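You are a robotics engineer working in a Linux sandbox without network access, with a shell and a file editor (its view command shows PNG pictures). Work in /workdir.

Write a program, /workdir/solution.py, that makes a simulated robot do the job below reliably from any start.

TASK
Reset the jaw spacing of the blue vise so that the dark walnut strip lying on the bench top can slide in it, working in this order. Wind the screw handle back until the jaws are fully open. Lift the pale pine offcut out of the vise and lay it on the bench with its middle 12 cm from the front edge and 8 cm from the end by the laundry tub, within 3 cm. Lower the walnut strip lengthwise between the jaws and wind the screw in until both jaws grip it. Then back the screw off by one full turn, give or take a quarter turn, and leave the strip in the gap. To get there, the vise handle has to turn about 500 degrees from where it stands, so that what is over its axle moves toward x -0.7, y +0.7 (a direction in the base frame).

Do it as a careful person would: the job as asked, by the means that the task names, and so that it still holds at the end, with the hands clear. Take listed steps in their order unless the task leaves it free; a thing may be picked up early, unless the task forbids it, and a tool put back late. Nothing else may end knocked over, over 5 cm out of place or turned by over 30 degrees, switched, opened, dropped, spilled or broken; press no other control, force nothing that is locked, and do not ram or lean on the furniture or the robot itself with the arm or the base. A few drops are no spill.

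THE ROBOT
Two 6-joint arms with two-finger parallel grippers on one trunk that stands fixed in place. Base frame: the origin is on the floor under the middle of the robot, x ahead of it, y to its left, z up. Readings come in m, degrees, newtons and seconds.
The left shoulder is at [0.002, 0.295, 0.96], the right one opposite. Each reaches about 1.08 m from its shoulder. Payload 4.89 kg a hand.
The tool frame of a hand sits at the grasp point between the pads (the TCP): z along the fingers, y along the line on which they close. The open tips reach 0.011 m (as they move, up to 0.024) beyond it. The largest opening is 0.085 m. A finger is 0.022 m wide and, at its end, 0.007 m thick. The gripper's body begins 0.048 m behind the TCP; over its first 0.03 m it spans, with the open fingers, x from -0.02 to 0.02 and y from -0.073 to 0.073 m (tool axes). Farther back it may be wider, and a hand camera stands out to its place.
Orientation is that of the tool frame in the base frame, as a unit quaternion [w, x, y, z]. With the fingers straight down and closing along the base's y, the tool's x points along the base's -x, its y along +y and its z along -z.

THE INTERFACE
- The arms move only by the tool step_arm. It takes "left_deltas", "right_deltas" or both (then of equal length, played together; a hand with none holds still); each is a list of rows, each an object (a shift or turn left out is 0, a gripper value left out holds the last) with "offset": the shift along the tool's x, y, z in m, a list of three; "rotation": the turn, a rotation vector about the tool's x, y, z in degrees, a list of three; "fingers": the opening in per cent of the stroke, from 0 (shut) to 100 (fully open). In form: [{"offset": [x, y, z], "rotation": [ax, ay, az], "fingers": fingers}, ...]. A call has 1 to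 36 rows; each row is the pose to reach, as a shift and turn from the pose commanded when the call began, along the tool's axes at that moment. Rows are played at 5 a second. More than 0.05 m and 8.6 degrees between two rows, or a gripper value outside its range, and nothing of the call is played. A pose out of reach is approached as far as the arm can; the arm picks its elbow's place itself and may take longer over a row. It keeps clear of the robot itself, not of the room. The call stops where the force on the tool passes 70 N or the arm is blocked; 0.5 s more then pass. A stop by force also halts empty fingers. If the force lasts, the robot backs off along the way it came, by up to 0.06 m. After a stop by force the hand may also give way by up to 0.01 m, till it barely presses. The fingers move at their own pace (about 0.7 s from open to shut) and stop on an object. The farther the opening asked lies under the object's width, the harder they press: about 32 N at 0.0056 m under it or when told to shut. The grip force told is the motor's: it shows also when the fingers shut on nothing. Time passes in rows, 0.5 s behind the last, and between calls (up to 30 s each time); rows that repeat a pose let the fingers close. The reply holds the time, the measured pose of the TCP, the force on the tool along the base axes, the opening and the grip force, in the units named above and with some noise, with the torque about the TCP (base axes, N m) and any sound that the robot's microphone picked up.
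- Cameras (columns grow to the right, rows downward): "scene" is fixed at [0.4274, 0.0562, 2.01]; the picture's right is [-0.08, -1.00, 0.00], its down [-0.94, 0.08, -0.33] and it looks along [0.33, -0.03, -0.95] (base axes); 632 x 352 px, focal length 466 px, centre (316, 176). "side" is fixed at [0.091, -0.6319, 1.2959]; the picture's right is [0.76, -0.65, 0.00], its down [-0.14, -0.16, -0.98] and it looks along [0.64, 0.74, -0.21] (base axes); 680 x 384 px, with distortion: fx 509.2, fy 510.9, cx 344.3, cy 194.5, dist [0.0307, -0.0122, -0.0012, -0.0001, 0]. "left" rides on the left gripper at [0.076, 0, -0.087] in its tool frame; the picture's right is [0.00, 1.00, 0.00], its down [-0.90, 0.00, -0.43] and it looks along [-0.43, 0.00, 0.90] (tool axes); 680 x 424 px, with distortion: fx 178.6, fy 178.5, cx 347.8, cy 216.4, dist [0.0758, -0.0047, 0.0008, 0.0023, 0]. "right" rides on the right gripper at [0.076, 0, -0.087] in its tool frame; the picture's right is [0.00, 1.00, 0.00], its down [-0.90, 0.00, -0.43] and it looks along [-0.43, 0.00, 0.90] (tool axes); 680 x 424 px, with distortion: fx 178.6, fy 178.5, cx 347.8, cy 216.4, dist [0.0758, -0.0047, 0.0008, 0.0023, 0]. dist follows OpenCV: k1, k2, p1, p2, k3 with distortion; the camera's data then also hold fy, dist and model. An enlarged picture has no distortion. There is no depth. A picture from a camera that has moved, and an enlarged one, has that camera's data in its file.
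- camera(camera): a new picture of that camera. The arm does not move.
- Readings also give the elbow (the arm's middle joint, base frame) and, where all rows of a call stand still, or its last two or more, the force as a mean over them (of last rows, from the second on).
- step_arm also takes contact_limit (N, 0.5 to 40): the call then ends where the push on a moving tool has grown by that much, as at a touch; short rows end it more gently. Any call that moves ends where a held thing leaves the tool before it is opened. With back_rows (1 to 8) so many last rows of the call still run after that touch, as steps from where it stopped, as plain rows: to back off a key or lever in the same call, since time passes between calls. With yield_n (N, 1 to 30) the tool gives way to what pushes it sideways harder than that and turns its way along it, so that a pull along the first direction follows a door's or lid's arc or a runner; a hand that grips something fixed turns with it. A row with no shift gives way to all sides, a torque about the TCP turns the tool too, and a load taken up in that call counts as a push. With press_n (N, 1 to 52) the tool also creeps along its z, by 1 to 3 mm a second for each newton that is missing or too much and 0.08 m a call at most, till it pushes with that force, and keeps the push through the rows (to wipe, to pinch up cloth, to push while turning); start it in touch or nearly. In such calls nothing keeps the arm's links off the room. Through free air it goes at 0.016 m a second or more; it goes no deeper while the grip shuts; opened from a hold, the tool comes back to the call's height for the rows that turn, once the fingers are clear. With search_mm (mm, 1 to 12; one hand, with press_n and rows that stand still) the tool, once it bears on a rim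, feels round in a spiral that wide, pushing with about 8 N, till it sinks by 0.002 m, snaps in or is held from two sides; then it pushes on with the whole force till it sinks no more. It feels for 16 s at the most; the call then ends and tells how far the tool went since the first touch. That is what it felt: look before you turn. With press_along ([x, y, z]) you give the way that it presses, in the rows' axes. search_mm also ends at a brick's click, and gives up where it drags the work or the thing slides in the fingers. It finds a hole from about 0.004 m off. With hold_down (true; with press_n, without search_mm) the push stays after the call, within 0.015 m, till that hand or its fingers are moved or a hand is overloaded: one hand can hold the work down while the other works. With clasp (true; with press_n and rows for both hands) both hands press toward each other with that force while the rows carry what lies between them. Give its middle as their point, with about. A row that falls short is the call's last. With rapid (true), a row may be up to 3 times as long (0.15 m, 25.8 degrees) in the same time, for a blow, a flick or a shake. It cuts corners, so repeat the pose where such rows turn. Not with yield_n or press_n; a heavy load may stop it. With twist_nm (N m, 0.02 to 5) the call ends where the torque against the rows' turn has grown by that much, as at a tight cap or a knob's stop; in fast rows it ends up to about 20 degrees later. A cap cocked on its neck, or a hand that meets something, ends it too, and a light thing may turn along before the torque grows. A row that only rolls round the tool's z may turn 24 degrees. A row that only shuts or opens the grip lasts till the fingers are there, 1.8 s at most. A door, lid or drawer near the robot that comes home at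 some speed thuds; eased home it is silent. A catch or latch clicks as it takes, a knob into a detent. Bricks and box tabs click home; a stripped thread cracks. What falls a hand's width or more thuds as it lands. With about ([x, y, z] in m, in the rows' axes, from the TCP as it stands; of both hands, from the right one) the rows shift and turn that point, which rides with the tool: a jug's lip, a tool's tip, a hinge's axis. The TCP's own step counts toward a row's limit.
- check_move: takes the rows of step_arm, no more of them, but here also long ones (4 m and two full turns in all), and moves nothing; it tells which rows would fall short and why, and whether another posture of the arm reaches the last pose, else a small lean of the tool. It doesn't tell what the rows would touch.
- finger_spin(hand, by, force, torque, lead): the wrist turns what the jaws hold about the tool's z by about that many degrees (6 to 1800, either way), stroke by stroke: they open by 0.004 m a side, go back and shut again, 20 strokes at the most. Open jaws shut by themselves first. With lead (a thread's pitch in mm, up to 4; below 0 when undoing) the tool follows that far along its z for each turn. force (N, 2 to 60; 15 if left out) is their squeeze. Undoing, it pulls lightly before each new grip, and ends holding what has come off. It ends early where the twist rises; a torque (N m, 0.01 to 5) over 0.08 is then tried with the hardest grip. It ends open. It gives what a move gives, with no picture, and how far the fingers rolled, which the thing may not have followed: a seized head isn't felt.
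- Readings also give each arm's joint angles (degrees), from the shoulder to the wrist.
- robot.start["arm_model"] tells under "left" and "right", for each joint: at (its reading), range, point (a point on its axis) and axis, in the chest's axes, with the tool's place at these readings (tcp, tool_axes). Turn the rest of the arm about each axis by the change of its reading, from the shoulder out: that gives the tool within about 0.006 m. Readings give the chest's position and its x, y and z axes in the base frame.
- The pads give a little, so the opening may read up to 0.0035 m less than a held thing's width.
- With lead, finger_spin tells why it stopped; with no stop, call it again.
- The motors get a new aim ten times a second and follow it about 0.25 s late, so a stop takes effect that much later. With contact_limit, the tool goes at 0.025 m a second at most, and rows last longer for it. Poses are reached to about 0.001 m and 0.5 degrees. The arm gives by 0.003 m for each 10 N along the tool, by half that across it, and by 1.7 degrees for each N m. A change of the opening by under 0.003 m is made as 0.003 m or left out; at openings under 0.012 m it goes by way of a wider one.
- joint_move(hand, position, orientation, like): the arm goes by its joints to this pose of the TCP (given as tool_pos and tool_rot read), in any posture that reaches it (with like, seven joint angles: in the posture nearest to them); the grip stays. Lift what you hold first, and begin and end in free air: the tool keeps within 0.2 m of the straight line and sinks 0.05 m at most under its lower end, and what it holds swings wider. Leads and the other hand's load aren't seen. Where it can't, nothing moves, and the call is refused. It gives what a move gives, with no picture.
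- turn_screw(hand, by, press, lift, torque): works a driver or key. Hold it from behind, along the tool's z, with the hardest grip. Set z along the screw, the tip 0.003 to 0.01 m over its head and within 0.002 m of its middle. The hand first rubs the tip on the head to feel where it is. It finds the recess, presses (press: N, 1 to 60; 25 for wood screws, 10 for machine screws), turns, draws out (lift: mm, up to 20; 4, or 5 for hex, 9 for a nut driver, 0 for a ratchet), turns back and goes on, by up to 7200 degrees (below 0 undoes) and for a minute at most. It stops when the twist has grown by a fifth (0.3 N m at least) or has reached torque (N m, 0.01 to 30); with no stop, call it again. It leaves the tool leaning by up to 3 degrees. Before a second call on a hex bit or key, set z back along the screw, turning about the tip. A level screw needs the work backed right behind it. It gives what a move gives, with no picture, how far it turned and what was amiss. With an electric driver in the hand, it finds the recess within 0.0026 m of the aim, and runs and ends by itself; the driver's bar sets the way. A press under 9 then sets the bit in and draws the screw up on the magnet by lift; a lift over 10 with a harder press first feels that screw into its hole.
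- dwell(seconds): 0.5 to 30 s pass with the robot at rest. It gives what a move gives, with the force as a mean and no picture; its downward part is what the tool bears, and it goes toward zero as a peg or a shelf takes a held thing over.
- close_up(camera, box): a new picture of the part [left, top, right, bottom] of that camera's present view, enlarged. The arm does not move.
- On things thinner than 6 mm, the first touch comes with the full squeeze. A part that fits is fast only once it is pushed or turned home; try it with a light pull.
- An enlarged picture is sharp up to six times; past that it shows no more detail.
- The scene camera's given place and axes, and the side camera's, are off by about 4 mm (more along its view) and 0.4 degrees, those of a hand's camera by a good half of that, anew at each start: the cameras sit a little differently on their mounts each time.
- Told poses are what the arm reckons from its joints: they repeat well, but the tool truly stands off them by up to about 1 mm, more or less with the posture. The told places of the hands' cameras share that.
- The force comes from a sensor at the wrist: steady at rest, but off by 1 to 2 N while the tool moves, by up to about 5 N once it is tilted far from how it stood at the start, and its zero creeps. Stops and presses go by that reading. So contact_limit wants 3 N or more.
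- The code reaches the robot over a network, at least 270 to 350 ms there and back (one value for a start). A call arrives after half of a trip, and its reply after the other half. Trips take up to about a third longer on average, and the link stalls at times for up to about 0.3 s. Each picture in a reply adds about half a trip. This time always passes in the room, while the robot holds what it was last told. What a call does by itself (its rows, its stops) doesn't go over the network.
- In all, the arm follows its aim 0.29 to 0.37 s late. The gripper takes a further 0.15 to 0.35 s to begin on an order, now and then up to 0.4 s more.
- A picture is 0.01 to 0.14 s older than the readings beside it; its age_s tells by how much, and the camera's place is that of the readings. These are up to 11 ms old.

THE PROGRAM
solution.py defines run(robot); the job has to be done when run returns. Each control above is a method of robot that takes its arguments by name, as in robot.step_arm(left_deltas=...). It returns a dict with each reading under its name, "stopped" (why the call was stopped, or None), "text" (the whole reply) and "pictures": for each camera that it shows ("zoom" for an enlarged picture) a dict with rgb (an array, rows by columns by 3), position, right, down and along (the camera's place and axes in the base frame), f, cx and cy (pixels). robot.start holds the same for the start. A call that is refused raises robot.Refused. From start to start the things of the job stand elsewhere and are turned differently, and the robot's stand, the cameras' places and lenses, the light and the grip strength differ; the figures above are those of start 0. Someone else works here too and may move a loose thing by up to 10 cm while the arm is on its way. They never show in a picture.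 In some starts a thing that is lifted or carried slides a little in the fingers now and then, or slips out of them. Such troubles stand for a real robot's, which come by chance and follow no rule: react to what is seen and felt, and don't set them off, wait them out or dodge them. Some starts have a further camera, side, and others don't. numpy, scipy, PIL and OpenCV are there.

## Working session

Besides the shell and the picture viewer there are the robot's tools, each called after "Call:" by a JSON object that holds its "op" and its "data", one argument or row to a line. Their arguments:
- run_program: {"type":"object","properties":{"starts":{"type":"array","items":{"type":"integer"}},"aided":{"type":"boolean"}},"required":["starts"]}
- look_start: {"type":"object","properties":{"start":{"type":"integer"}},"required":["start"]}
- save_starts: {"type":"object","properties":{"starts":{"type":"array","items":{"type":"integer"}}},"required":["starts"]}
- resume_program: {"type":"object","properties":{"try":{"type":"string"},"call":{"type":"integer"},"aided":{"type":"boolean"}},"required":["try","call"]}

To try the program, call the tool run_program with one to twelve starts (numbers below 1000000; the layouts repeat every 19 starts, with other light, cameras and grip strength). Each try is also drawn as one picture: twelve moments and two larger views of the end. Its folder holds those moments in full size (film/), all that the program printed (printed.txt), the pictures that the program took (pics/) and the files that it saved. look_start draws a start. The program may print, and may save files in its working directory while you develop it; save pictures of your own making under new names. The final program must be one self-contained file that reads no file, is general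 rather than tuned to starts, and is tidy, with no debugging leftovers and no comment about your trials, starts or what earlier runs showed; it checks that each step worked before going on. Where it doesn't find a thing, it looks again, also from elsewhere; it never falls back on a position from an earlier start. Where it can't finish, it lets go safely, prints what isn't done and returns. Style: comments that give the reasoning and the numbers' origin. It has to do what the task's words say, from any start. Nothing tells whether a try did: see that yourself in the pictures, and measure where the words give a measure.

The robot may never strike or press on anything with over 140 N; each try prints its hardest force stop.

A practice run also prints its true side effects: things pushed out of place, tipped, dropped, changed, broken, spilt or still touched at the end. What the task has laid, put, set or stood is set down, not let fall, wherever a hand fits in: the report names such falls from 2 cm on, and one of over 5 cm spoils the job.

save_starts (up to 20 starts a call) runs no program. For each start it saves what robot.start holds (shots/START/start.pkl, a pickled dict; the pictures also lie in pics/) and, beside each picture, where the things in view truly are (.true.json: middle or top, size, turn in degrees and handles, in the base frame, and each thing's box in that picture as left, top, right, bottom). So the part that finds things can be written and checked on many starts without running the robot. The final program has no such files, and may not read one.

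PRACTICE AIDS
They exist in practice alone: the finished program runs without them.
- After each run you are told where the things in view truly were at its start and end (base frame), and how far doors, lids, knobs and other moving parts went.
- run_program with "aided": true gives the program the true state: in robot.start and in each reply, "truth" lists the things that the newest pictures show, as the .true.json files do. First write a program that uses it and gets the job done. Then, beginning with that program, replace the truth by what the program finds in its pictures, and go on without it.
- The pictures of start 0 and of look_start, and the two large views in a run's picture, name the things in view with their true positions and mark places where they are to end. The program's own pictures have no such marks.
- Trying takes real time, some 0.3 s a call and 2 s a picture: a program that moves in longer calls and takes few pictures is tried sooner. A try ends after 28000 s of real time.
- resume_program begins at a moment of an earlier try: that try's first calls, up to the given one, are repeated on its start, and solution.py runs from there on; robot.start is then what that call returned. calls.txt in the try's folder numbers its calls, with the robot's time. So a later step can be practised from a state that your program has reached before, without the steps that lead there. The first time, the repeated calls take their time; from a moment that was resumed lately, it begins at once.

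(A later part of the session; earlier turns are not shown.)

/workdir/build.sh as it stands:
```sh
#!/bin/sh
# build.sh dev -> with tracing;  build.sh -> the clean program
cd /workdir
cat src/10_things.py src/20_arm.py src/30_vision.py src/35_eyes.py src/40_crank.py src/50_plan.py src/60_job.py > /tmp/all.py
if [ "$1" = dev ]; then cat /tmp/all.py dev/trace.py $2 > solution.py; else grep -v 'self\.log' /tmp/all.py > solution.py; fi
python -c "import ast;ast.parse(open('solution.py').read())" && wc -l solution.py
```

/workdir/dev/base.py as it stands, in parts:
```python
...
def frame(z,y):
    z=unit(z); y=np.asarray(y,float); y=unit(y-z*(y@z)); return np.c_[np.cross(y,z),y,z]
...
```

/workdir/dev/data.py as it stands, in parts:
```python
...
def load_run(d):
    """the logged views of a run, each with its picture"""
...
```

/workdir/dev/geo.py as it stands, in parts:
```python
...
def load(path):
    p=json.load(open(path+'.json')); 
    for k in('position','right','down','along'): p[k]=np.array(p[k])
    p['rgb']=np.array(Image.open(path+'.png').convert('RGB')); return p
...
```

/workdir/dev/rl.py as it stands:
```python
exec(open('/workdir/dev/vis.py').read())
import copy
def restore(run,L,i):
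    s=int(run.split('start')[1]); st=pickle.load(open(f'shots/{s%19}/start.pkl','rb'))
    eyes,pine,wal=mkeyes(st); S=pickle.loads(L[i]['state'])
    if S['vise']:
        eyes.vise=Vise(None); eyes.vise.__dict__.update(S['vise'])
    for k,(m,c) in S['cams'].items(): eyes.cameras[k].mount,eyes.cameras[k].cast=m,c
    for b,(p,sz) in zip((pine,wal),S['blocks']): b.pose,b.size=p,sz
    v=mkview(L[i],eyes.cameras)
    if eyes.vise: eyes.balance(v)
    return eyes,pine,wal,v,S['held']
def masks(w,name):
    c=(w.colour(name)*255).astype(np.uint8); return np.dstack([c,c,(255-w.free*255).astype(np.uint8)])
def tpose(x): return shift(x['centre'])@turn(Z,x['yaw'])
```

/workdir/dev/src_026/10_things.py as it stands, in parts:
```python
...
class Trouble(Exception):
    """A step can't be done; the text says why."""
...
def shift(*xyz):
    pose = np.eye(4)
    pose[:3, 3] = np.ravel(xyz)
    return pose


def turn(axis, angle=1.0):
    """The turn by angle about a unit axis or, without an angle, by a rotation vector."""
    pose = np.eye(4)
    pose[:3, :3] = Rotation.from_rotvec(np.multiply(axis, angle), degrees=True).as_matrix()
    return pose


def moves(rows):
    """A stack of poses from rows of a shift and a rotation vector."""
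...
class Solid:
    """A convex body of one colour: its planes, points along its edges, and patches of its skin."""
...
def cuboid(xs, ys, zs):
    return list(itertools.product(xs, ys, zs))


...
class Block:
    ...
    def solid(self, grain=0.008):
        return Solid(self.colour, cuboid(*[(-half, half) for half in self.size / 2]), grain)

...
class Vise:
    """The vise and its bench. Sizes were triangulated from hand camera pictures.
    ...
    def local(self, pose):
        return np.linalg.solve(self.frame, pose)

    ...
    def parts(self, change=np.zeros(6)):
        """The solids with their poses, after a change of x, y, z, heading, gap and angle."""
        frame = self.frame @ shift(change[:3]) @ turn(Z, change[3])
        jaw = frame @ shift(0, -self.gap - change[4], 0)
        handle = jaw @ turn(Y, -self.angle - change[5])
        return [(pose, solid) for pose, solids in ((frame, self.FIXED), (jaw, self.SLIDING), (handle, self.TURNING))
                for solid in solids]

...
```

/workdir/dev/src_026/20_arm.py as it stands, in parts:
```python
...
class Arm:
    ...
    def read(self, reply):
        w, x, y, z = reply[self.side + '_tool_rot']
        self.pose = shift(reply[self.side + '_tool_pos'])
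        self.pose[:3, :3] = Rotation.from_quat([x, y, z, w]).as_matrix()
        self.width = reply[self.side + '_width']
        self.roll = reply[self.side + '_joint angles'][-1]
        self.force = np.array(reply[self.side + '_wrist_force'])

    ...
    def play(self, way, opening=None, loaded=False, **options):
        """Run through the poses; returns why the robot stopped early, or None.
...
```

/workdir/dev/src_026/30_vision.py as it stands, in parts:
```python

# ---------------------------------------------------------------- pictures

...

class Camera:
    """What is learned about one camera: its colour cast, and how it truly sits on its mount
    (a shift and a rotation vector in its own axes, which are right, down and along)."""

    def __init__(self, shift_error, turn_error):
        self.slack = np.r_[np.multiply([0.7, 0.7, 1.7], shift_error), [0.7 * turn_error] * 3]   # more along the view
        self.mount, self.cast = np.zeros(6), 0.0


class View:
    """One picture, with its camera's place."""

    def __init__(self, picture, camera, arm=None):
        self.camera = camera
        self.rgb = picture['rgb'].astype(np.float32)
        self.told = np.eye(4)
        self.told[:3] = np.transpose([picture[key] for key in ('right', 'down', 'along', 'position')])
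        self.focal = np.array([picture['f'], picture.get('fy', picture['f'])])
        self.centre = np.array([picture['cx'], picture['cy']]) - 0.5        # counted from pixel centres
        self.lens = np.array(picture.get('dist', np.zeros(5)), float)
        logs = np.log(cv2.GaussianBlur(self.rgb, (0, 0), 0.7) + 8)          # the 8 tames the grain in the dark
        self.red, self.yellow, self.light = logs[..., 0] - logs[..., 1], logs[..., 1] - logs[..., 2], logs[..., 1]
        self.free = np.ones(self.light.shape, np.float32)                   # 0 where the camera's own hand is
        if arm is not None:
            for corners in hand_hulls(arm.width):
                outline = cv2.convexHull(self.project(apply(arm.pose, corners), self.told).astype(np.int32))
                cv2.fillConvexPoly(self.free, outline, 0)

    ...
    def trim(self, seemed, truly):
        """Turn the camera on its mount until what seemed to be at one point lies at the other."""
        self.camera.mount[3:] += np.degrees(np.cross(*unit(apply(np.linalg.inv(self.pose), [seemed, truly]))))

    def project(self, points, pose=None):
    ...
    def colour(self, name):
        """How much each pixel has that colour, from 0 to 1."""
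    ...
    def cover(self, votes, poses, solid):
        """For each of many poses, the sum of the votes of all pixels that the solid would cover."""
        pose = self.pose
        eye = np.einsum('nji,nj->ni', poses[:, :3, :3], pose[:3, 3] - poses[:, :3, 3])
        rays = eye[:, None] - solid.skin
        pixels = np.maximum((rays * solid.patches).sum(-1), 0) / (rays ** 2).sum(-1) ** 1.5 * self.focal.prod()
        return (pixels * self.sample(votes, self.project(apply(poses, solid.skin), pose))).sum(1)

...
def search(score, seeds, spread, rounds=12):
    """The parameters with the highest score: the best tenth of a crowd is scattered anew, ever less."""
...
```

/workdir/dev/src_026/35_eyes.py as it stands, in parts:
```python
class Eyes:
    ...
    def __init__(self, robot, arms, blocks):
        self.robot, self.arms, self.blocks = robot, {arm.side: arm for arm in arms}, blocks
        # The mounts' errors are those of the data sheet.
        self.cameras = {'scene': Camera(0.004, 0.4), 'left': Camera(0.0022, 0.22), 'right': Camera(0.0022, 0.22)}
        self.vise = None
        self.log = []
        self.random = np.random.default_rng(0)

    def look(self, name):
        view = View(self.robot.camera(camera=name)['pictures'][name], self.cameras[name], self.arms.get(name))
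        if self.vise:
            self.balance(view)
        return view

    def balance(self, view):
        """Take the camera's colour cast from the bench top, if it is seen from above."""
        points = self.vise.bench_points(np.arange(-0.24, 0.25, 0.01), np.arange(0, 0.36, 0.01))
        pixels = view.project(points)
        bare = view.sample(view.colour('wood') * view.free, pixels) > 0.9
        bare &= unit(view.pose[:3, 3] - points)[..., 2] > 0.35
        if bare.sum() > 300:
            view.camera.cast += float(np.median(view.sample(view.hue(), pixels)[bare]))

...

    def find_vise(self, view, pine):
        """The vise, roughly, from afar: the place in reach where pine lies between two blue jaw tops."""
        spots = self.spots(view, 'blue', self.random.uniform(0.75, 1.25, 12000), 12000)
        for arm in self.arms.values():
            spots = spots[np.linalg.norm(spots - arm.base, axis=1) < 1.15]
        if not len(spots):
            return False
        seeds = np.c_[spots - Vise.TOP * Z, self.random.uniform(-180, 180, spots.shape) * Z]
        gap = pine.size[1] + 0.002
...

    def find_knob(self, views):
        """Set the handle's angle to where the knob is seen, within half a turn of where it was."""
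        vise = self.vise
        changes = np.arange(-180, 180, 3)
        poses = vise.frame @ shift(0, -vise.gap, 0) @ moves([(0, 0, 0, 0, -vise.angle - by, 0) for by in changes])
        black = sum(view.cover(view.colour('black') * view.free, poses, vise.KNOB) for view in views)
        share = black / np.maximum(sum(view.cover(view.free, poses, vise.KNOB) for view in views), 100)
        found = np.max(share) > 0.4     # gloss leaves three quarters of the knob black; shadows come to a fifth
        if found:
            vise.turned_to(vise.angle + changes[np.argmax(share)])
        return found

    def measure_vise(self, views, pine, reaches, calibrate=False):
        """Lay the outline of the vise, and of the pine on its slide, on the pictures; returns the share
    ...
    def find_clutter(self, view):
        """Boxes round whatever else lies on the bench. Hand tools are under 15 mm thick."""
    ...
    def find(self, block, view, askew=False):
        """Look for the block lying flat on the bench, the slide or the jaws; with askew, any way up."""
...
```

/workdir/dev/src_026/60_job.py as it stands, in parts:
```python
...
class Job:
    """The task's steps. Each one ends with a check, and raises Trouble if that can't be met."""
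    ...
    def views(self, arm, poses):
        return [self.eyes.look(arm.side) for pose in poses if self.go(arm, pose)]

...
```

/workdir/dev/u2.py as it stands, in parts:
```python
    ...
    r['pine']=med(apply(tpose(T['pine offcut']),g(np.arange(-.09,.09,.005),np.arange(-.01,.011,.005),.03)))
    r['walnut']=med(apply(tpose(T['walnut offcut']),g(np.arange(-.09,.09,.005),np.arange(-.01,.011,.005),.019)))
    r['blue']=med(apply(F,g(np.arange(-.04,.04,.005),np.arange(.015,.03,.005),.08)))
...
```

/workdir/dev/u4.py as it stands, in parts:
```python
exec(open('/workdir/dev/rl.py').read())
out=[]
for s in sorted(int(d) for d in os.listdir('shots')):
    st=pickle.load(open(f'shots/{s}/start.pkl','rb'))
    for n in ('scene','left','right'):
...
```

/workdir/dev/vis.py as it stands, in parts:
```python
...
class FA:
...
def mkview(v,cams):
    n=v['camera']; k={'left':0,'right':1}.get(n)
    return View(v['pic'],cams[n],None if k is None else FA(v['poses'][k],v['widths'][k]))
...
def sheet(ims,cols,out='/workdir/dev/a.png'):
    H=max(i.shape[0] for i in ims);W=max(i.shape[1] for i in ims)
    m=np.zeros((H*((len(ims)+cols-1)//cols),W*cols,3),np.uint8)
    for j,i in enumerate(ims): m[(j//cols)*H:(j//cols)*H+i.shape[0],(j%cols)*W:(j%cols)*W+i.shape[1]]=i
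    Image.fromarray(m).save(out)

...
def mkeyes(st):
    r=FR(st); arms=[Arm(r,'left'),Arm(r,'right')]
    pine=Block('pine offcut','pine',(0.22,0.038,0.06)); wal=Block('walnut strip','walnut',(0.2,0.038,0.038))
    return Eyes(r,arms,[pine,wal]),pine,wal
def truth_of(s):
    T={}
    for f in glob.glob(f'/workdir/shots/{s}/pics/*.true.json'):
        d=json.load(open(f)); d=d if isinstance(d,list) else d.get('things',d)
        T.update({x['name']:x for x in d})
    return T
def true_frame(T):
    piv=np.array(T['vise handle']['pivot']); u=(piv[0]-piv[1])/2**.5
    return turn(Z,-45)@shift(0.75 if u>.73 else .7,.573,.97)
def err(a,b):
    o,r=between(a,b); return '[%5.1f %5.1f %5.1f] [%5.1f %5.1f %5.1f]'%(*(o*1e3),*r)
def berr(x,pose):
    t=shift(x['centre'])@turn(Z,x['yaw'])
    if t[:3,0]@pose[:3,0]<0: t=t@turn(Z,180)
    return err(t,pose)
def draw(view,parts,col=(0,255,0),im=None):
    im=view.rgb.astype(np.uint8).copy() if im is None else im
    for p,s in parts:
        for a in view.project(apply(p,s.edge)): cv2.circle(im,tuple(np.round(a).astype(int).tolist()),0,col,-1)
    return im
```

```bash
cd /workdir; python - <<'EOF'
import re
p='src/30_vision.py'; s=open(p).read()
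old=s[s.index('class Camera:'):s.index('class View:')]
new='''def white_balance(rgb):
    """The gains for red, green and blue that undo a camera's colour cast.

    At the start every camera looks down, so the commonest colour in the brighter half of its picture
    is the concrete floor's: a grey with 4 % too little blue. Strong tints, as of wood, count less.
    """
    pixels = cv2.GaussianBlur(rgb.astype(np.float32) + 1, (0, 0), 1.5).reshape(-1, 3)
    pixels = pixels[(pixels[:, 1] >= np.median(pixels[:, 1])) & (pixels.max(1) < 250)]
    tints, bins = np.log(pixels[:, ::2] / pixels[:, 1:2]), np.linspace(-0.5, 0.5, 201)
    counts = np.histogram2d(*tints.T, bins, weights=np.exp(-(tints ** 2).sum(1) / 0.35 ** 2))[0]
    red, blue = bins[list(cv2.minMaxLoc(cv2.GaussianBlur(counts, (0, 0), 4))[3])][::-1] + 0.0025
    return np.exp([-red, 0, -blue - 0.04]).astype(np.float32)


class Camera:
    """What is learned about one camera: its gains, the hue that the bench still has with them, and how
    it truly sits on its mount (a shift and a rotation vector in its own axes: right, down and along)."""

    def __init__(self, picture, shift_error, turn_error):
        self.gains, self.cast = white_balance(picture['rgb']), 0.0
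        self.slack = np.r_[np.multiply([0.7, 0.7, 1.7], shift_error), [0.7 * turn_error] * 3]   # more along the view
        self.mount = np.zeros(6)


'''
s=s.replace(old,new).replace("self.rgb = picture['rgb'].astype(np.float32)","self.rgb = picture['rgb'] * camera.gains")
open(p,'w').write(s)
p='src/35_eyes.py'; s=open(p).read()
s=s.replace("""        self.cameras = {'scene': Camera(0.004, 0.4), 'left': Camera(0.0022, 0.22), 'right': Camera(0.0022, 0.22)}
""","""        errors = {'scene': (0.004, 0.4), 'left': (0.0022, 0.22), 'right': (0.0022, 0.22)}
        self.cameras = {name: Camera(robot.start['pictures'][name], *error) for name, error in errors.items()}
""")
s=s.replace('''"""Take the camera's colour cast from the bench top, if it is seen from above."""''','''"""Take the zero of the camera's hue from the bench top, if that is seen from above."""''')
open(p,'w').write(s)
# offline helpers: gains come from the run's own first pictures
p='dev/rl.py'; s=open(p).read()
s=s.replace("eyes,pine,wal=mkeyes(st); S=","st['pictures']={n:dict(rgb=np.array(Image.open(f'{run}/pics/000_{n}.png').convert('RGB'))) for n in ('scene','left','right')}\n    eyes,pine,wal=mkeyes(st); S=")
open(p,'w').write(s)
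p='dev/vis.py'; s=open(p).read()
s=s.replace("view.rgb.astype(np.uint8).copy()","view.rgb.clip(0,255).astype(np.uint8).copy()")
open(p,'w').write(s)
EOF
cat > dev/u5.py <<'EOF'
exec(open('/workdir/dev/rl.py').read())
cv2.setNumThreads(1)
S=sorted(int(d) for d in os.listdir('shots'))[int(sys.argv[1])::2]
for s in S:
    st=pickle.load(open(f'shots/{s}/start.pkl','rb')); eyes,pine,wal=mkeyes(st); T=truth_of(s); F=true_frame(T)
    v=View(st['pictures']['scene'],eyes.cameras['scene'])
    ok=eyes.find_vise(v,pine); lg=max(eyes.log[0]) if eyes.log else None; eyes.log.clear()
    line='%d %s %.2f %s cast %.3f'%(s,ok,lg,ok and err(F,eyes.vise.frame),v.camera.cast)
    if ok:
        seemed=eyes.vise.frame[:3,3].copy(); seat=eyes.vise.local(pine.pose); eyes.vise.frame=F; pine.pose=F@seat; v.trim(seemed,F[:3,3]); eyes.vise.front,eyes.vise.end=-.053,-.25
        k=eyes.find(wal,v); eyes.find_clutter(v)
        line+=' wal %.2f %s clutter %d'%(max(l[2] for l in eyes.log),k and berr(T['walnut offcut'],wal.pose),len(eyes.vise.clutter))
    print(line,flush=True)
EOF
export OMP_NUM_THREADS=1 OPENBLAS_NUM_THREADS=1; (python dev/u5.py 0 > dev/u5_0.txt &  python dev/u5.py 1 > dev/u5_1.txt; wait); cat dev/u5_?.txt | sort -k3 -n | head -12; echo; cat dev/u5_?.txt | wc -l
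```

```text
280 True 0.59 [ -1.0  -8.8  -9.0] [  0.0  -0.0  -0.3] cast 0.005 wal 0.89 [  3.0  -0.5  -0.0] [  0.0   0.0  -0.4] clutter 3
220 True 0.60 [ -1.4   6.7 -11.5] [  0.0  -0.0   0.5] cast 0.000 wal 0.92 [  0.7   0.2  -0.0] [  0.0  -0.0   0.1] clutter 3
292 True 0.61 [ -1.5  -9.4 -20.4] [  0.0  -0.0  -0.3] cast 0.004 wal 0.83 [  3.3   2.7  -0.0] [ -0.0   0.0  -0.9] clutter 3
256 True 0.62 [  5.1  -1.8 -13.2] [  0.0  -0.0  -0.1] cast 0.001 wal 0.88 [  1.9  -1.9  -0.0] [  0.0   0.0   0.3] clutter 3
257 True 0.62 [ -2.2   6.2  -1.2] [  0.0  -0.0   0.2] cast -0.005 wal 0.90 [  1.6  -0.9  -0.0] [  0.0   0.0  -0.6] clutter 3
72 True 0.62 [  7.8   1.6 -12.0] [  0.0  -0.0  -0.1] cast 0.005 wal 0.88 [  1.4   1.2  -0.0] [  0.0  -0.0  -0.3] clutter 3
22 True 0.63 [ -0.3  -7.0   0.2] [  0.0  -0.0   0.1] cast 0.002 wal 0.90 [ -0.5  -2.0  -0.0] [  0.0   0.0   0.4] clutter 3
264 True 0.63 [  0.8   5.7 -13.4] [  0.0  -0.0   0.1] cast 0.005 wal 0.93 [  0.3  -4.2  -0.0] [  0.0   0.0   0.0] clutter 3
54 True 0.63 [  5.2  10.0  -7.8] [  0.0  -0.0   0.3] cast 0.002 wal 0.87 [  0.3  -1.5  -0.0] [  0.0   0.0   0.2] clutter 3
213 True 0.64 [ -9.5  -7.2 -11.7] [  0.0  -0.0   0.4] cast -0.003 wal 0.80 [  1.1   0.6  -0.0] [  0.0  -0.0  -0.4] clutter 3
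214 True 0.65 [  4.4   6.1 -21.3] [  0.0  -0.0   0.2] cast 0.005 wal 0.89 [ -0.1   1.5  -0.0] [  0.0  -0.0  -0.3] clutter 3
243 True 0.65 [ -2.9  -3.0  -3.1] [  0.0  -0.0   0.3] cast -0.004 wal 0.90 [  1.9  -1.0  -0.0] [  0.0  -0.0  -0.1] clutter 3

177
```

```bash
cd /workdir; cat dev/u5_?.txt | python -c "
import sys,re,numpy as np
R=[]
for l in sys.stdin:
    n=[float(x) for x in re.findall(r'-?\d+\.?\d*',l)]
    if 'False' in l: print(l)
    R.append(n)
R=np.array(R); np.set_printoptions(precision=3,suppress=True,linewidth=200)
print(R.min(0));print(R.max(0)); print([(int(r[0]),int(r[-1])) for r in R if r[-1]!=3])
"
cat > dev/u6.py <<'EOF'
exec(open('/workdir/dev/rl.py').read())
st=pickle.load(open('shots/101/start.pkl','rb')); T=truth_of(101); F=true_frame(T); ims=[]
for f,n in (('005_left','left'),('007_right','right')):
    pic=json.load(open(f'runs/026_start101/pics/{f}.json')); pic['rgb']=np.array(Image.open(f'runs/026_start101/pics/{f}.png').convert('RGB'))
    eyes,pine,wal=mkeyes(st)
    P=np.eye(4); P[:3]=np.transpose([pic[k] for k in('right','down','along','position')])
    P0=np.eye(4); P0[:3]=np.transpose([st['pictures'][n][k] for k in('right','down','along','position')])
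    v=View(pic,eyes.cameras[n],FA(P@np.linalg.inv(P0)@eyes.arms[n].pose,.085))
    ok=eyes.find_vise(v,pine); print(ok,eyes.log,ok and err(F,eyes.vise.frame))
    ims+=[draw(v,eyes.vise.parts() if ok else []),np.dstack([(v.colour(c)*255).astype(np.uint8) for c in ('pine','walnut','blue')])]
sheet(ims,2)
EOF
python dev/u6.py
```

```text
[   0.       0.59   -16.5    -18.8    -33.3      0.      -0.      -0.7     -0.006    0.58    -3.6   -597.9     -0.       0.      -0.     -63.2      2.   ]
[299.      0.86   20.5    16.1    36.7     0.     -0.      0.9     0.015   0.95   92.6     7.8    -0.      0.     -0.      1.      4.   ]
[(211, 4), (253, 2), (263, 4), (3, 2), (69, 4), (244, 4)]
False [[np.float64(0.03), np.float64(0.04), np.float64(0.03), np.float64(0.04), np.float64(0.02)]] False
False [[np.float64(0.0), np.float64(0.0), np.float64(0.05), np.float64(0.05), np.float64(0.04)]] False
```

View /workdir/dev/a.png

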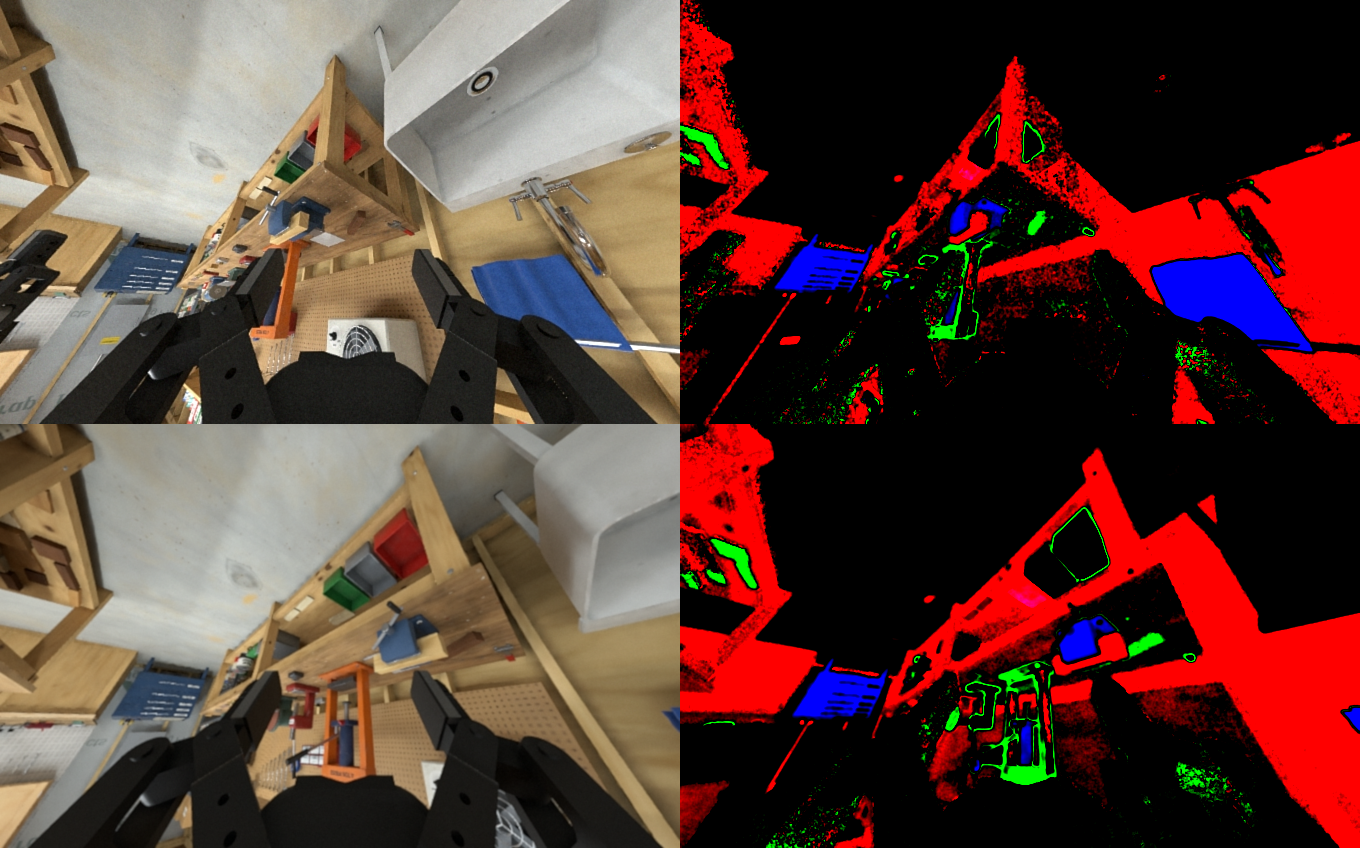

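```bash
cd /workdir; cat dev/u5_?.txt | awk '{for(i=1;i<=NF;i++) if($i=="wal") print $(i+1), $0}' | sort -n | head -8; cat dev/u5_?.txt | grep -E '597|92\.6'; S=$(cat dev/u5_?.txt | awk '{for(i=1;i<=NF;i++) if($i=="wal") print $(i+1), $1}' | sort -n | head -3 | cut -d' ' -f2); cat > dev/u7.py <<'EOF'
exec(open('/workdir/dev/rl.py').read())
ims=[]
for s in map(int,sys.argv[1:]):
    st=pickle.load(open(f'shots/{s}/start.pkl','rb')); eyes,pine,wal=mkeyes(st); T=truth_of(s); F=true_frame(T)
    v=View(st['pictures']['scene'],eyes.cameras['scene'])
    ok=eyes.find_vise(v,pine)
    seemed=eyes.vise.frame[:3,3].copy(); seat=eyes.vise.local(pine.pose); eyes.vise.frame=F; pine.pose=F@seat; v.trim(seemed,F[:3,3]); eyes.vise.front,eyes.vise.end=-.053,-.25
    k=eyes.find(wal,v); print(s,k,eyes.log[1:])
    ims+=[draw(v,[(wal.pose,wal.solid())] if k else []),np.dstack([(v.colour(c)*255).astype(np.uint8) for c in ('pine','walnut','blue')])]
sheet(ims,2)
EOF
python dev/u7.py $S
```

```text
0.58 200 True 0.66 [  8.6  -2.2   4.0] [  0.0  -0.0  -0.3] cast 0.005 wal 0.58 [ 92.6 -597.9  -0.0] [  0.0  -0.0 -63.2] clutter 3
0.77 276 True 0.78 [  3.2  -0.9  -2.5] [  0.0  -0.0   0.2] cast 0.000 wal 0.77 [  2.7   1.5  -0.0] [ -0.0   0.0  -0.1] clutter 3
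0.78 67 True 0.74 [  8.0   0.5  -1.2] [  0.0  -0.0   0.2] cast 0.002 wal 0.78 [  0.7   0.7  -0.0] [  0.0   0.0  -0.1] clutter 3
0.80 213 True 0.64 [ -9.5  -7.2 -11.7] [  0.0  -0.0   0.4] cast -0.003 wal 0.80 [  1.1   0.6  -0.0] [  0.0  -0.0  -0.4] clutter 3
0.81 5 True 0.73 [  0.5   3.8  -5.5] [  0.0  -0.0  -0.3] cast 0.004 wal 0.81 [  2.2   2.7  -0.0] [  0.0  -0.0  -0.7] clutter 3
0.83 251 True 0.74 [ -3.7  -0.4 -16.8] [  0.0  -0.0   0.2] cast 0.004 wal 0.83 [ -0.2   1.3  -0.0] [  0.0  -0.0  -0.4] clutter 3
0.83 292 True 0.61 [ -1.5  -9.4 -20.4] [  0.0  -0.0  -0.3] cast 0.004 wal 0.83 [  3.3   2.7  -0.0] [ -0.0   0.0  -0.9] clutter 3
0.84 285 True 0.72 [ 12.6   9.6 -29.2] [  0.0  -0.0  -0.0] cast -0.000 wal 0.84 [ -1.8   3.6  -0.0] [  0.0  -0.0  -0.6] clutter 3
200 True 0.66 [  8.6  -2.2   4.0] [  0.0  -0.0  -0.3] cast 0.005 wal 0.58 [ 92.6 -597.9  -0.0] [  0.0  -0.0 -63.2] clutter 3
200 True [(0, np.float64(-0.051), np.float64(0.58)), (0, np.float64(0.049), 0.0), (0, np.float64(0.099), 0.0)]
276 True [(0, np.float64(-0.051), np.float64(0.77))]
67 True [(0, np.float64(-0.051), np.float64(0.78))]
```

View /workdir/dev/a.png

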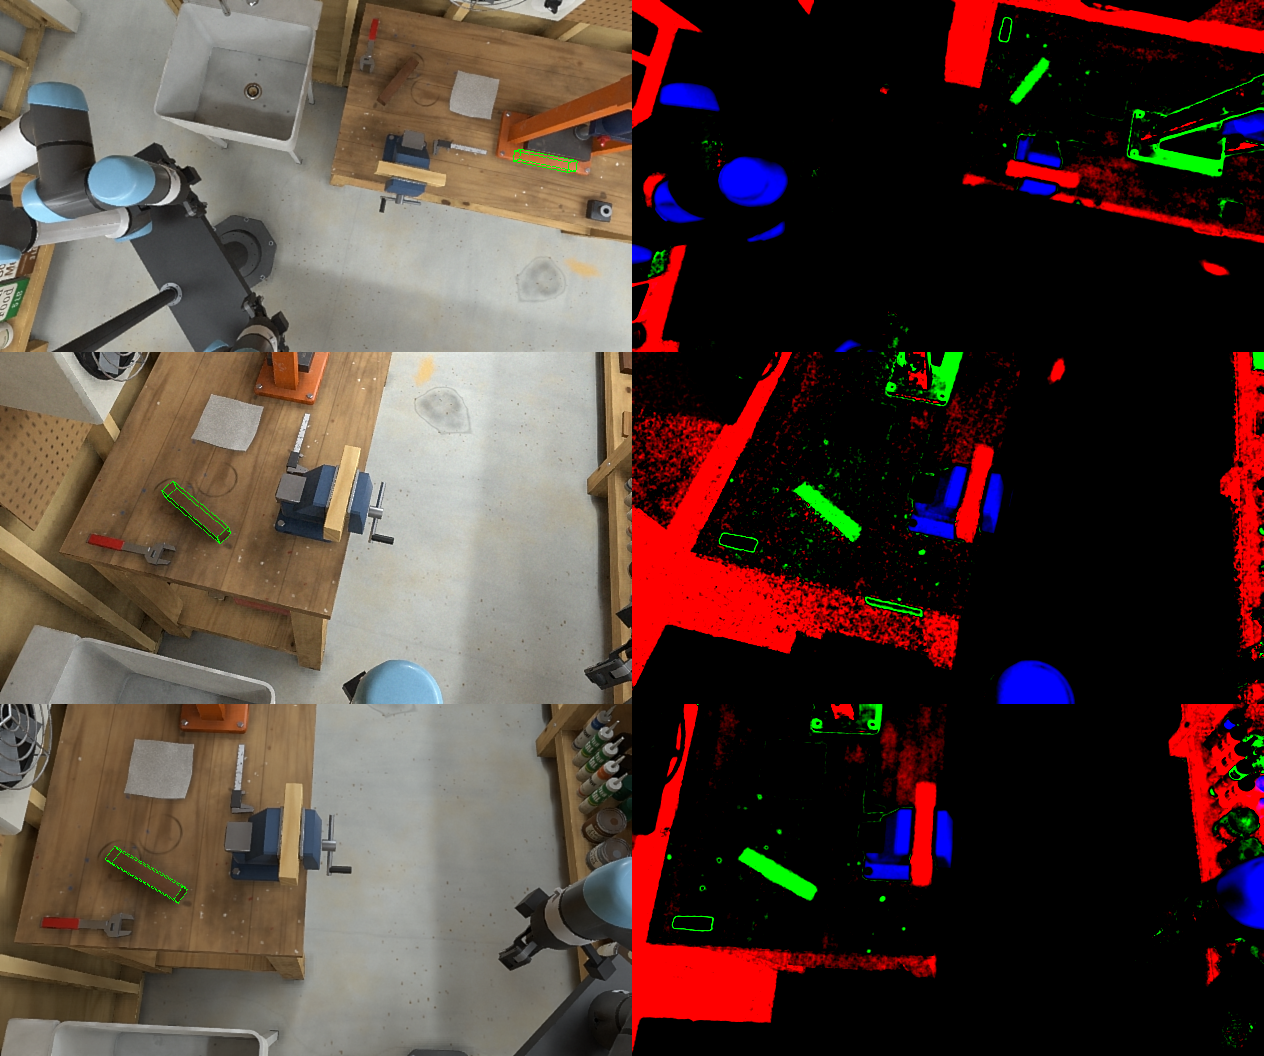

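```bash
cd /workdir; cat > dev/u8.py <<'EOF'
exec(open('/workdir/dev/rl.py').read())
st=pickle.load(open('shots/101/start.pkl','rb')); T=truth_of(101); F=true_frame(T); ims=[]
for f,n in (('005_left','left'),('007_right','right')):
    pic=json.load(open(f'runs/026_start101/pics/{f}.json')); pic['rgb']=np.array(Image.open(f'runs/026_start101/pics/{f}.png').convert('RGB'))
    eyes,pine,wal=mkeyes(st)
    P=np.eye(4); P[:3]=np.transpose([pic[k] for k in('right','down','along','position')])
    P0=np.eye(4); P0[:3]=np.transpose([st['pictures'][n][k] for k in('right','down','along','position')])
    v=View(pic,eyes.cameras[n],FA(P@np.linalg.inv(P0)@eyes.arms[n].pose,.085))
    c=v.project(F[:3,3][None])[0]; keep=np.zeros_like(v.free); cv2.circle(keep,tuple(c.astype(int).tolist()),50,1,-1); v.free*=keep
    ok=eyes.find_vise(v,pine); print(ok,eyes.log,ok and err(F,eyes.vise.frame))
    im=draw(v,eyes.vise.parts() if ok else []); x,y=c.astype(int); ims+=[cv2.resize(im[y-60:y+60,x-80:x+80],None,fx=4,fy=4)]
sheet(ims,2)
EOF
python dev/u8.py; python - <<'EOF'
import pickle,numpy as np
for s in range(19):
    st=pickle.load(open(f'/workdir/shots/{s}/start.pkl','rb')); print(s,np.round(st['left_tool_pos'],2),np.round(st['right_tool_pos'],2),np.round(st['pictures']['scene']['position'],2),'side' in st['pictures'])
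EOF
```

```text
True [[np.float64(0.46), np.float64(0.44), np.float64(0.41), np.float64(0.26), np.float64(0.24)]] [-348.4 -222.3 153.8] [  0.0  -0.0   6.1]
False [[np.float64(0.0), np.float64(0.0), np.float64(0.05), np.float64(0.1), np.float64(0.15)]] False
0 [0.37 0.13 1.3 ] [ 0.34 -0.18  1.32] [0.43 0.06 2.01] True
1 [0.36 0.13 1.26] [ 0.49 -0.28  1.26] [0.64 0.14 2.04] True
2 [0.35 0.16 1.31] [ 0.41 -0.24  1.29] [ 0.41 -0.03  2.  ] True
3 [0.35 0.16 1.28] [ 0.35 -0.64  1.26] [0.26 0.07 2.13] True
4 [0.37 0.13 1.32] [ 0.44 -0.17  1.22] [0.64 0.11 2.03] True
5 [0.36 0.14 1.28] [ 0.42 -0.22  1.26] [0.64 0.12 2.02] True
6 [0.37 0.12 1.24] [ 0.34 -0.19  1.32] [0.38 0.17 1.99] True
7 [0.36 0.14 1.27] [ 0.35 -0.16  1.27] [0.59 0.27 1.98] True
8 [0.42 0.22 1.27] [ 0.36 -0.15  1.33] [ 0.58 -0.06  2.  ] True
9 [0.37 0.13 1.29] [ 0.44 -0.17  1.22] [0.51 0.14 2.  ] True
10 [0.37 0.12 1.28] [ 0.34 -0.2   1.31] [0.53 0.05 2.06] True
11 [0.42 0.22 1.26] [ 0.36 -0.14  1.31] [0.64 0.24 2.02] True
12 [0.35 0.17 1.33] [ 0.42 -0.22  1.27] [ 0.53 -0.05  2.01] True
13 [0.35 0.17 1.33] [ 0.42 -0.21  1.26] [0.62 0.1  2.04] True
14 [0.37 0.13 1.29] [ 0.33 -0.21  1.31] [0.36 0.1  1.98] True
15 [0.36 0.15 1.27] [ 0.37 -0.13  1.32] [0.41 0.24 1.96] True
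16 [0.44 0.17 1.25] [ 0.43 -0.2   1.27] [ 0.42 -0.16  1.94] True
17 [0.45 0.15 1.24] [ 0.35 -0.16  1.33] [ 0.44 -0.16  1.97] True
18 [0.46 0.13 1.22] [ 0.36 -0.15  1.3 ] [ 0.53 -0.09  1.98] True
```

```bash
cd /workdir; cat > dev/tip.py <<'EOF'


def _tip(self):
    for arm in self.home:
        arm.play(arm.line(arm.pose, arm.pose @ turn(Y, -35)))
    for name in ('scene', 'left', 'right'):
        self.eyes.look(name)
    raise Trouble('only looking')
Job.first_sight = _tip
EOF
./build.sh dev dev/tip.py
```

```text
1756 solution.py
```

Call:
{"op": "run_program", "data": {
  "starts": [60,101,8,14,16,18,1,4],
  "aided": true
}}

```text
start 60: the program ran to its end; ended at 7 s after 5 calls; force stops 0; side effects: none; picture: runs/033_start60/film.png
truly, at the start (base frame, m): vise handle middle [0.813, -0.161, 0.96], turned to 499.8 degrees (shut 0.0, open 2820.0); pine offcut middle [0.887, -0.103, 1.03], turned 135.0 degrees; machine bench front top [1.86, -0.969, 0.9], turned 135.0 degrees; walnut offcut middle [1.054, 0.197, 0.919], turned -26.0 degrees
truly, at the end (base frame, m): vise handle middle [0.813, -0.161, 0.96], turned to 499.8 degrees (shut 0.0, open 2820.0); pine offcut middle [0.887, -0.103, 1.03], turned 135.0 degrees; machine bench front top [1.86, -0.969, 0.9], turned 135.0 degrees; walnut offcut middle [1.054, 0.197, 0.919], turned -26.0 degrees; vise jaws top [0.884, -0.106, 1.0], turned -45.0 degrees
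truly, parts that move: vise handle turns from 0 (shut) to 2820 (open) degrees: 499.8 at the start, 499.8 to 499.8 on the way, 499.8 at the end
== survey
Stopped: only looking. Not done: find the vise and the wood; open the jaws fully; lay the pine offcut on the bench; lower the walnut strip between the jaws; grip the strip with the jaws; back the screw off by one turn; see that all is still in place.
== stand_down

start 101: the program ran to its end; ended at 7 s after 5 calls; force stops 0; side effects: none; picture: runs/033_start101/film.png
truly, at the start (base frame, m): vise handle middle [0.813, -0.161, 0.96], turned to 499.8 degrees (shut 0.0, open 2820.0); pine offcut middle [0.887, -0.103, 1.03], turned 135.0 degrees; machine bench front top [1.86, -0.969, 0.9], turned 135.0 degrees; walnut offcut middle [1.049, 0.167, 0.919], turned 166.0 degrees
truly, at the end (base frame, m): vise handle middle [0.813, -0.161, 0.96], turned to 499.8 degrees (shut 0.0, open 2820.0); pine offcut middle [0.887, -0.103, 1.03], turned 135.0 degrees; machine bench front top [1.86, -0.969, 0.9], turned 135.0 degrees; walnut offcut middle [1.049, 0.167, 0.919], turned 166.0 degrees
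truly, parts that move: vise handle turns from 0 (shut) to 2820 (open) degrees: 499.8 at the start, 499.8 to 499.8 on the way, 499.8 at the end
== survey
Stopped: only looking. Not done: find the vise and the wood; open the jaws fully; lay the pine offcut on the bench; lower the walnut strip between the jaws; grip the strip with the jaws; back the screw off by one turn; see that all is still in place.
== stand_down

start 8: the program ran to its end; ended at 6 s after 5 calls; force stops 0; side effects: none; picture: runs/033_start8/film.png
truly, at the start (base frame, m): vise handle middle [0.813, -0.161, 0.96], turned to 499.8 degrees (shut 0.0, open 2820.0); pine offcut middle [0.887, -0.103, 1.03], turned 135.0 degrees; machine bench front top [1.86, -0.969, 0.9], turned 135.0 degrees; walnut offcut middle [1.025, 0.224, 0.919], turned -49.0 degrees
truly, at the end (base frame, m): vise handle middle [0.813, -0.161, 0.96], turned to 499.8 degrees (shut 0.0, open 2820.0); pine offcut middle [0.887, -0.103, 1.03], turned 135.0 degrees; machine bench front top [1.86, -0.969, 0.9], turned 135.0 degrees; walnut offcut middle [1.025, 0.224, 0.919], turned -49.0 degrees
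truly, parts that move: vise handle turns from 0 (shut) to 2820 (open) degrees: 499.8 at the start, 499.8 to 499.8 on the way, 499.8 at the end
== survey
Stopped: only looking. Not done: find the vise and the wood; open the jaws fully; lay the pine offcut on the bench; lower the walnut strip between the jaws; grip the strip with the jaws; back the screw off by one turn; see that all is still in place.
== stand_down

start 14: the program ran to its end; ended at 7 s after 5 calls; force stops 0; side effects: none; picture: runs/033_start14/film.png
truly, at the start (base frame, m): vise handle middle [0.848, -0.196, 0.96], turned to 499.8 degrees (shut 0.0, open 2820.0); pine offcut middle [0.922, -0.139, 1.03], turned 135.0 degrees; walnut offcut middle [1.052, 0.122, 0.919], turned -37.0 degrees
truly, at the end (base frame, m): vise handle middle [0.848, -0.196, 0.96], turned to 499.8 degrees (shut 0.0, open 2820.0); pine offcut middle [0.922, -0.139, 1.03], turned 135.0 degrees; machine bench front top [1.895, -1.004, 0.9], turned 135.0 degrees; walnut offcut middle [1.052, 0.122, 0.919], turned -37.0 degrees; vise jaws top [0.919, -0.141, 1.0], turned -45.0 degrees
truly, parts that move: vise handle turns from 0 (shut) to 2820 (open) degrees: 499.8 at the start, 499.8 to 499.8 on the way, 499.8 at the end
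== survey
Stopped: only looking. Not done: find the vise and the wood; open the jaws fully; lay the pine offcut on the bench; lower the walnut strip between the jaws; grip the strip with the jaws; back the screw off by one turn; see that all is still in place.
== stand_down

start 16: the program ran to its end; ended at 7 s after 5 calls; force stops 0; side effects: none; picture: runs/033_start16/film.png
truly, at the start (base frame, m): vise handle middle [0.813, -0.161, 0.96], turned to 499.8 degrees (shut 0.0, open 2820.0); pine offcut middle [0.887, -0.103, 1.03], turned 135.0 degrees; machine bench front top [1.86, -0.969, 0.9], turned 135.0 degrees; walnut offcut middle [1.009, 0.122, 0.919], turned 135.0 degrees; vise jaws top [0.884, -0.106, 1.0], turned -45.0 degrees
truly, at the end (base frame, m): vise handle middle [0.813, -0.161, 0.96], turned to 499.8 degrees (shut 0.0, open 2820.0); pine offcut middle [0.887, -0.103, 1.03], turned 135.0 degrees; machine bench front top [1.86, -0.969, 0.9], turned 135.0 degrees; walnut offcut middle [1.009, 0.122, 0.919], turned 135.0 degrees
truly, parts that move: vise handle turns from 0 (shut) to 2820 (open) degrees: 499.8 at the start, 499.8 to 499.8 on the way, 499.8 at the end
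== survey
Stopped: only looking. Not done: find the vise and the wood; open the jaws fully; lay the pine offcut on the bench; lower the walnut strip between the jaws; grip the strip with the jaws; back the screw off by one turn; see that all is still in place.
== stand_down

start 18: the program ran to its end; ended at 7 s after 5 calls; force stops 0; side effects: none; picture: runs/033_start18/film.png
truly, at the start (base frame, m): vise handle middle [0.813, -0.161, 0.96], turned to 499.8 degrees (shut 0.0, open 2820.0); pine offcut middle [0.887, -0.103, 1.03], turned 135.0 degrees; machine bench front top [1.86, -0.969, 0.9], turned 135.0 degrees; walnut offcut middle [1.015, 0.117, 0.919], turned 131.0 degrees
truly, at the end (base frame, m): vise handle middle [0.813, -0.161, 0.96], turned to 499.8 degrees (shut 0.0, open 2820.0); pine offcut middle [0.887, -0.103, 1.03], turned 135.0 degrees; machine bench front top [1.86, -0.969, 0.9], turned 135.0 degrees; walnut offcut middle [1.015, 0.117, 0.919], turned 131.0 degrees; vise jaws top [0.884, -0.106, 1.0], turned -45.0 degrees
truly, parts that move: vise handle turns from 0 (shut) to 2820 (open) degrees: 499.8 at the start, 499.8 to 499.8 on the way, 499.8 at the end
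== survey
Stopped: only looking. Not done: find the vise and the wood; open the jaws fully; lay the pine offcut on the bench; lower the walnut strip between the jaws; grip the strip with the jaws; back the screw off by one turn; see that all is still in place.
== stand_down

start 1: the program ran to its end; ended at 6 s after 5 calls; force stops 0; side effects: none; picture: runs/033_start1/film.png
truly, at the start (base frame, m): vise handle middle [0.813, -0.161, 0.96], turned to 499.8 degrees (shut 0.0, open 2820.0); pine offcut middle [0.887, -0.103, 1.03], turned 135.0 degrees; machine bench front top [1.86, -0.969, 0.9], turned 135.0 degrees; walnut offcut middle [1.059, 0.185, 0.919], turned 10.0 degrees
truly, at the end (base frame, m): vise handle middle [0.813, -0.161, 0.96], turned to 499.8 degrees (shut 0.0, open 2820.0); pine offcut middle [0.887, -0.103, 1.03], turned 135.0 degrees; machine bench front top [1.86, -0.969, 0.9], turned 135.0 degrees; walnut offcut middle [1.059, 0.185, 0.919], turned 10.0 degrees; vise jaws top [0.884, -0.106, 1.0], turned -45.0 degrees
truly, parts that move: vise handle turns from 0 (shut) to 2820 (open) degrees: 499.8 at the start, 499.8 to 499.8 on the way, 499.8 at the end
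== survey
Stopped: only looking. Not done: find the vise and the wood; open the jaws fully; lay the pine offcut on the bench; lower the walnut strip between the jaws; grip the strip with the jaws; back the screw off by one turn; see that all is still in place.
== stand_down

start 4: the program ran to its end; ended at 7 s after 5 calls; force stops 0; side effects: none; picture: runs/033_start4/film.png
truly, at the start (base frame, m): vise handle middle [0.813, -0.161, 0.96], turned to 499.8 degrees (shut 0.0, open 2820.0); pine offcut middle [0.887, -0.103, 1.03], turned 135.0 degrees; machine bench front top [1.86, -0.969, 0.9], turned 135.0 degrees; walnut offcut middle [1.084, 0.166, 0.919], turned -113.0 degrees
truly, at the end (base frame, m): vise handle middle [0.813, -0.161, 0.96], turned to 499.8 degrees (shut 0.0, open 2820.0); pine offcut middle [0.887, -0.103, 1.03], turned 135.0 degrees; machine bench front top [1.86, -0.969, 0.9], turned 135.0 degrees; walnut offcut middle [1.084, 0.166, 0.919], turned -113.0 degrees
truly, parts that move: vise handle turns from 0 (shut) to 2820 (open) degrees: 499.8 at the start, 499.8 to 499.8 on the way, 499.8 at the end
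== survey
Stopped: only looking. Not done: find the vise and the wood; open the jaws fully; lay the pine offcut on the bench; lower the walnut strip between the jaws; grip the strip with the jaws; back the screw off by one turn; see that all is still in place.
== stand_down
```

```bash
cd /workdir; python - <<'EOF'
p='src/35_eyes.py'; s=open(p).read()
old=s[s.index('    def find_vise('):s.index('    def find_knob(')]
new='''    def find_vise(self, views, pine):
        """The vise, roughly, from afar: the place in reach where every picture shows pine between two
        blue jaw tops."""
        heights = self.random.uniform(0.75, 1.25, 12000)
        spots = np.concatenate([self.spots(view, 'blue', heights, len(heights)) for view in views])
        for arm in self.arms.values():
            spots = spots[np.linalg.norm(spots - arm.base, axis=1) < 1.15]
        if not len(spots):
            return False
        seeds = np.c_[spots - Vise.TOP * Z, self.random.uniform(-180, 180, spots.shape) * Z]
        gap = pine.size[1] + 0.002
        seat = shift(0, -gap / 2, Vise.FLOOR + pine.size[2] / 2)
        top = Solid('blue', cuboid((-0.053, 0.053), (-0.013, 0.013), (Vise.TOP - 0.003, Vise.TOP)))
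        parts = [(seat, pine.solid()), (shift(0, 0.02, 0), top), (shift(0, -gap - 0.02, 0), top)]
        votes = {(view, colour): view.votes(colour) for view in views for colour in ('pine', 'blue')}

        def score(x):       # the weakest of the three counts extra: walls have pine, the robot has blue
            pixels = np.array([[view.cover(votes[view, solid.colour], moves(x) @ pose, solid) for view in views]
                               for pose, solid in parts])
            return np.where(x[:, 2] < 1.2, (pixels.sum(0) + 3 * pixels.min(0)).min(0), -np.inf)

        frame = moves([search(score, seeds, (0.015, 0.015, 0.04, 0, 0, 12))[0]])[0]
        if frame[:2, 1] @ frame[:2, 3] < 0:     # the tops look alike either way round; the handle faces the robot
            frame = frame @ shift(0, -gap, 0) @ turn(Z, 180)
        self.log.append(frame)
        # Colour tells the distance only to a tenth, so the outline is tried from several.
        tries = []
        for farther in (-0.03, 0, 0.04, 0.08, 0.12):
            self.vise = Vise(shift(farther * (frame[:3, 3] - views[0].pose[:3, 3])) @ frame)
            self.vise.gap, pine.pose = gap, self.vise.frame @ seat
            tries.append((self.measure_vise(views, pine, (0.015, 0.012, 0.01, 0.006)), self.vise, pine.pose))
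        share, self.vise, pine.pose = max(tries, key=lambda item: item[0])
        self.log.append([round(t[0], 2) for t in tries])
        if share < 0.45:        # a right fit finds 0.6 or more
            self.vise = pine.pose = None
        return self.vise is not None

'''
s=s.replace(old,new); open(p,'w').write(s)
EOF
cat > dev/u9.py <<'EOF'
exec(open('/workdir/dev/rl.py').read())
ims=[]
for run in sorted(glob.glob('runs/033_*')):
    L=load_run(run); eyes,pine,wal,_,_=restore(run,L,0); F=true_frame(truth_of(int(run.split('start')[1])))
    V=[mkview(v,eyes.cameras) for v in L[1:]]
    t=time.time(); ok=eyes.find_vise(V,pine); print(run,ok,err(F,eyes.log[0]),[float(x) for x in eyes.log[1]],ok and err(F,eyes.vise.frame),'%.1fs'%(time.time()-t))
    for v in V:
        c=v.project(F[:3,3][None])[0]; im=draw(v,eyes.vise.parts() if ok else []); im=np.pad(im,((100,100),(100,100),(0,0))); x,y=c.astype(int)+100; ims+=[cv2.resize(im[y-45:y+45,x-55:x+55],None,fx=3,fy=3)]
sheet(ims,4)
EOF
python dev/u9.py
```

```text
runs/033_start1 False [-358.1 201.5  97.4] [  0.0  -0.0 -18.6] [0.04, 0.04, 0.04, 0.05, 0.05] False 3.3s
runs/033_start101 False [-376.0 171.1 140.3] [  0.0  -0.0 -15.2] [0.03, 0.03, 0.03, 0.06, 0.06] False 3.5s
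runs/033_start14 False [-523.3 -18.7 205.3] [  0.0  -0.0  -7.8] [0.05, 0.05, 0.04, 0.05, 0.05] False 2.7s
runs/033_start16 False [-440.4  43.6 181.2] [  0.0  -0.0 -11.3] [0.05, 0.05, 0.05, 0.05, 0.04] False 2.9s
runs/033_start18 False [-420.2 109.0  92.6] [  0.0   0.0   8.2] [0.09, 0.09, 0.08, 0.07, 0.07] False 2.8s
runs/033_start4 False [-416.0 160.0 137.0] [  0.0  -0.0   2.7] [0.06, 0.06, 0.11, 0.11, 0.11] False 2.9s
runs/033_start60 False [-348.3 -332.6 200.4] [  0.0  -0.0  -1.8] [0.11, 0.16, 0.09, 0.08, 0.06] False 3.3s
runs/033_start8 False [-456.5 135.3 153.3] [  0.0  -0.0  -3.3] [0.08, 0.07, 0.02, 0.03, 0.03] False 2.7s
```

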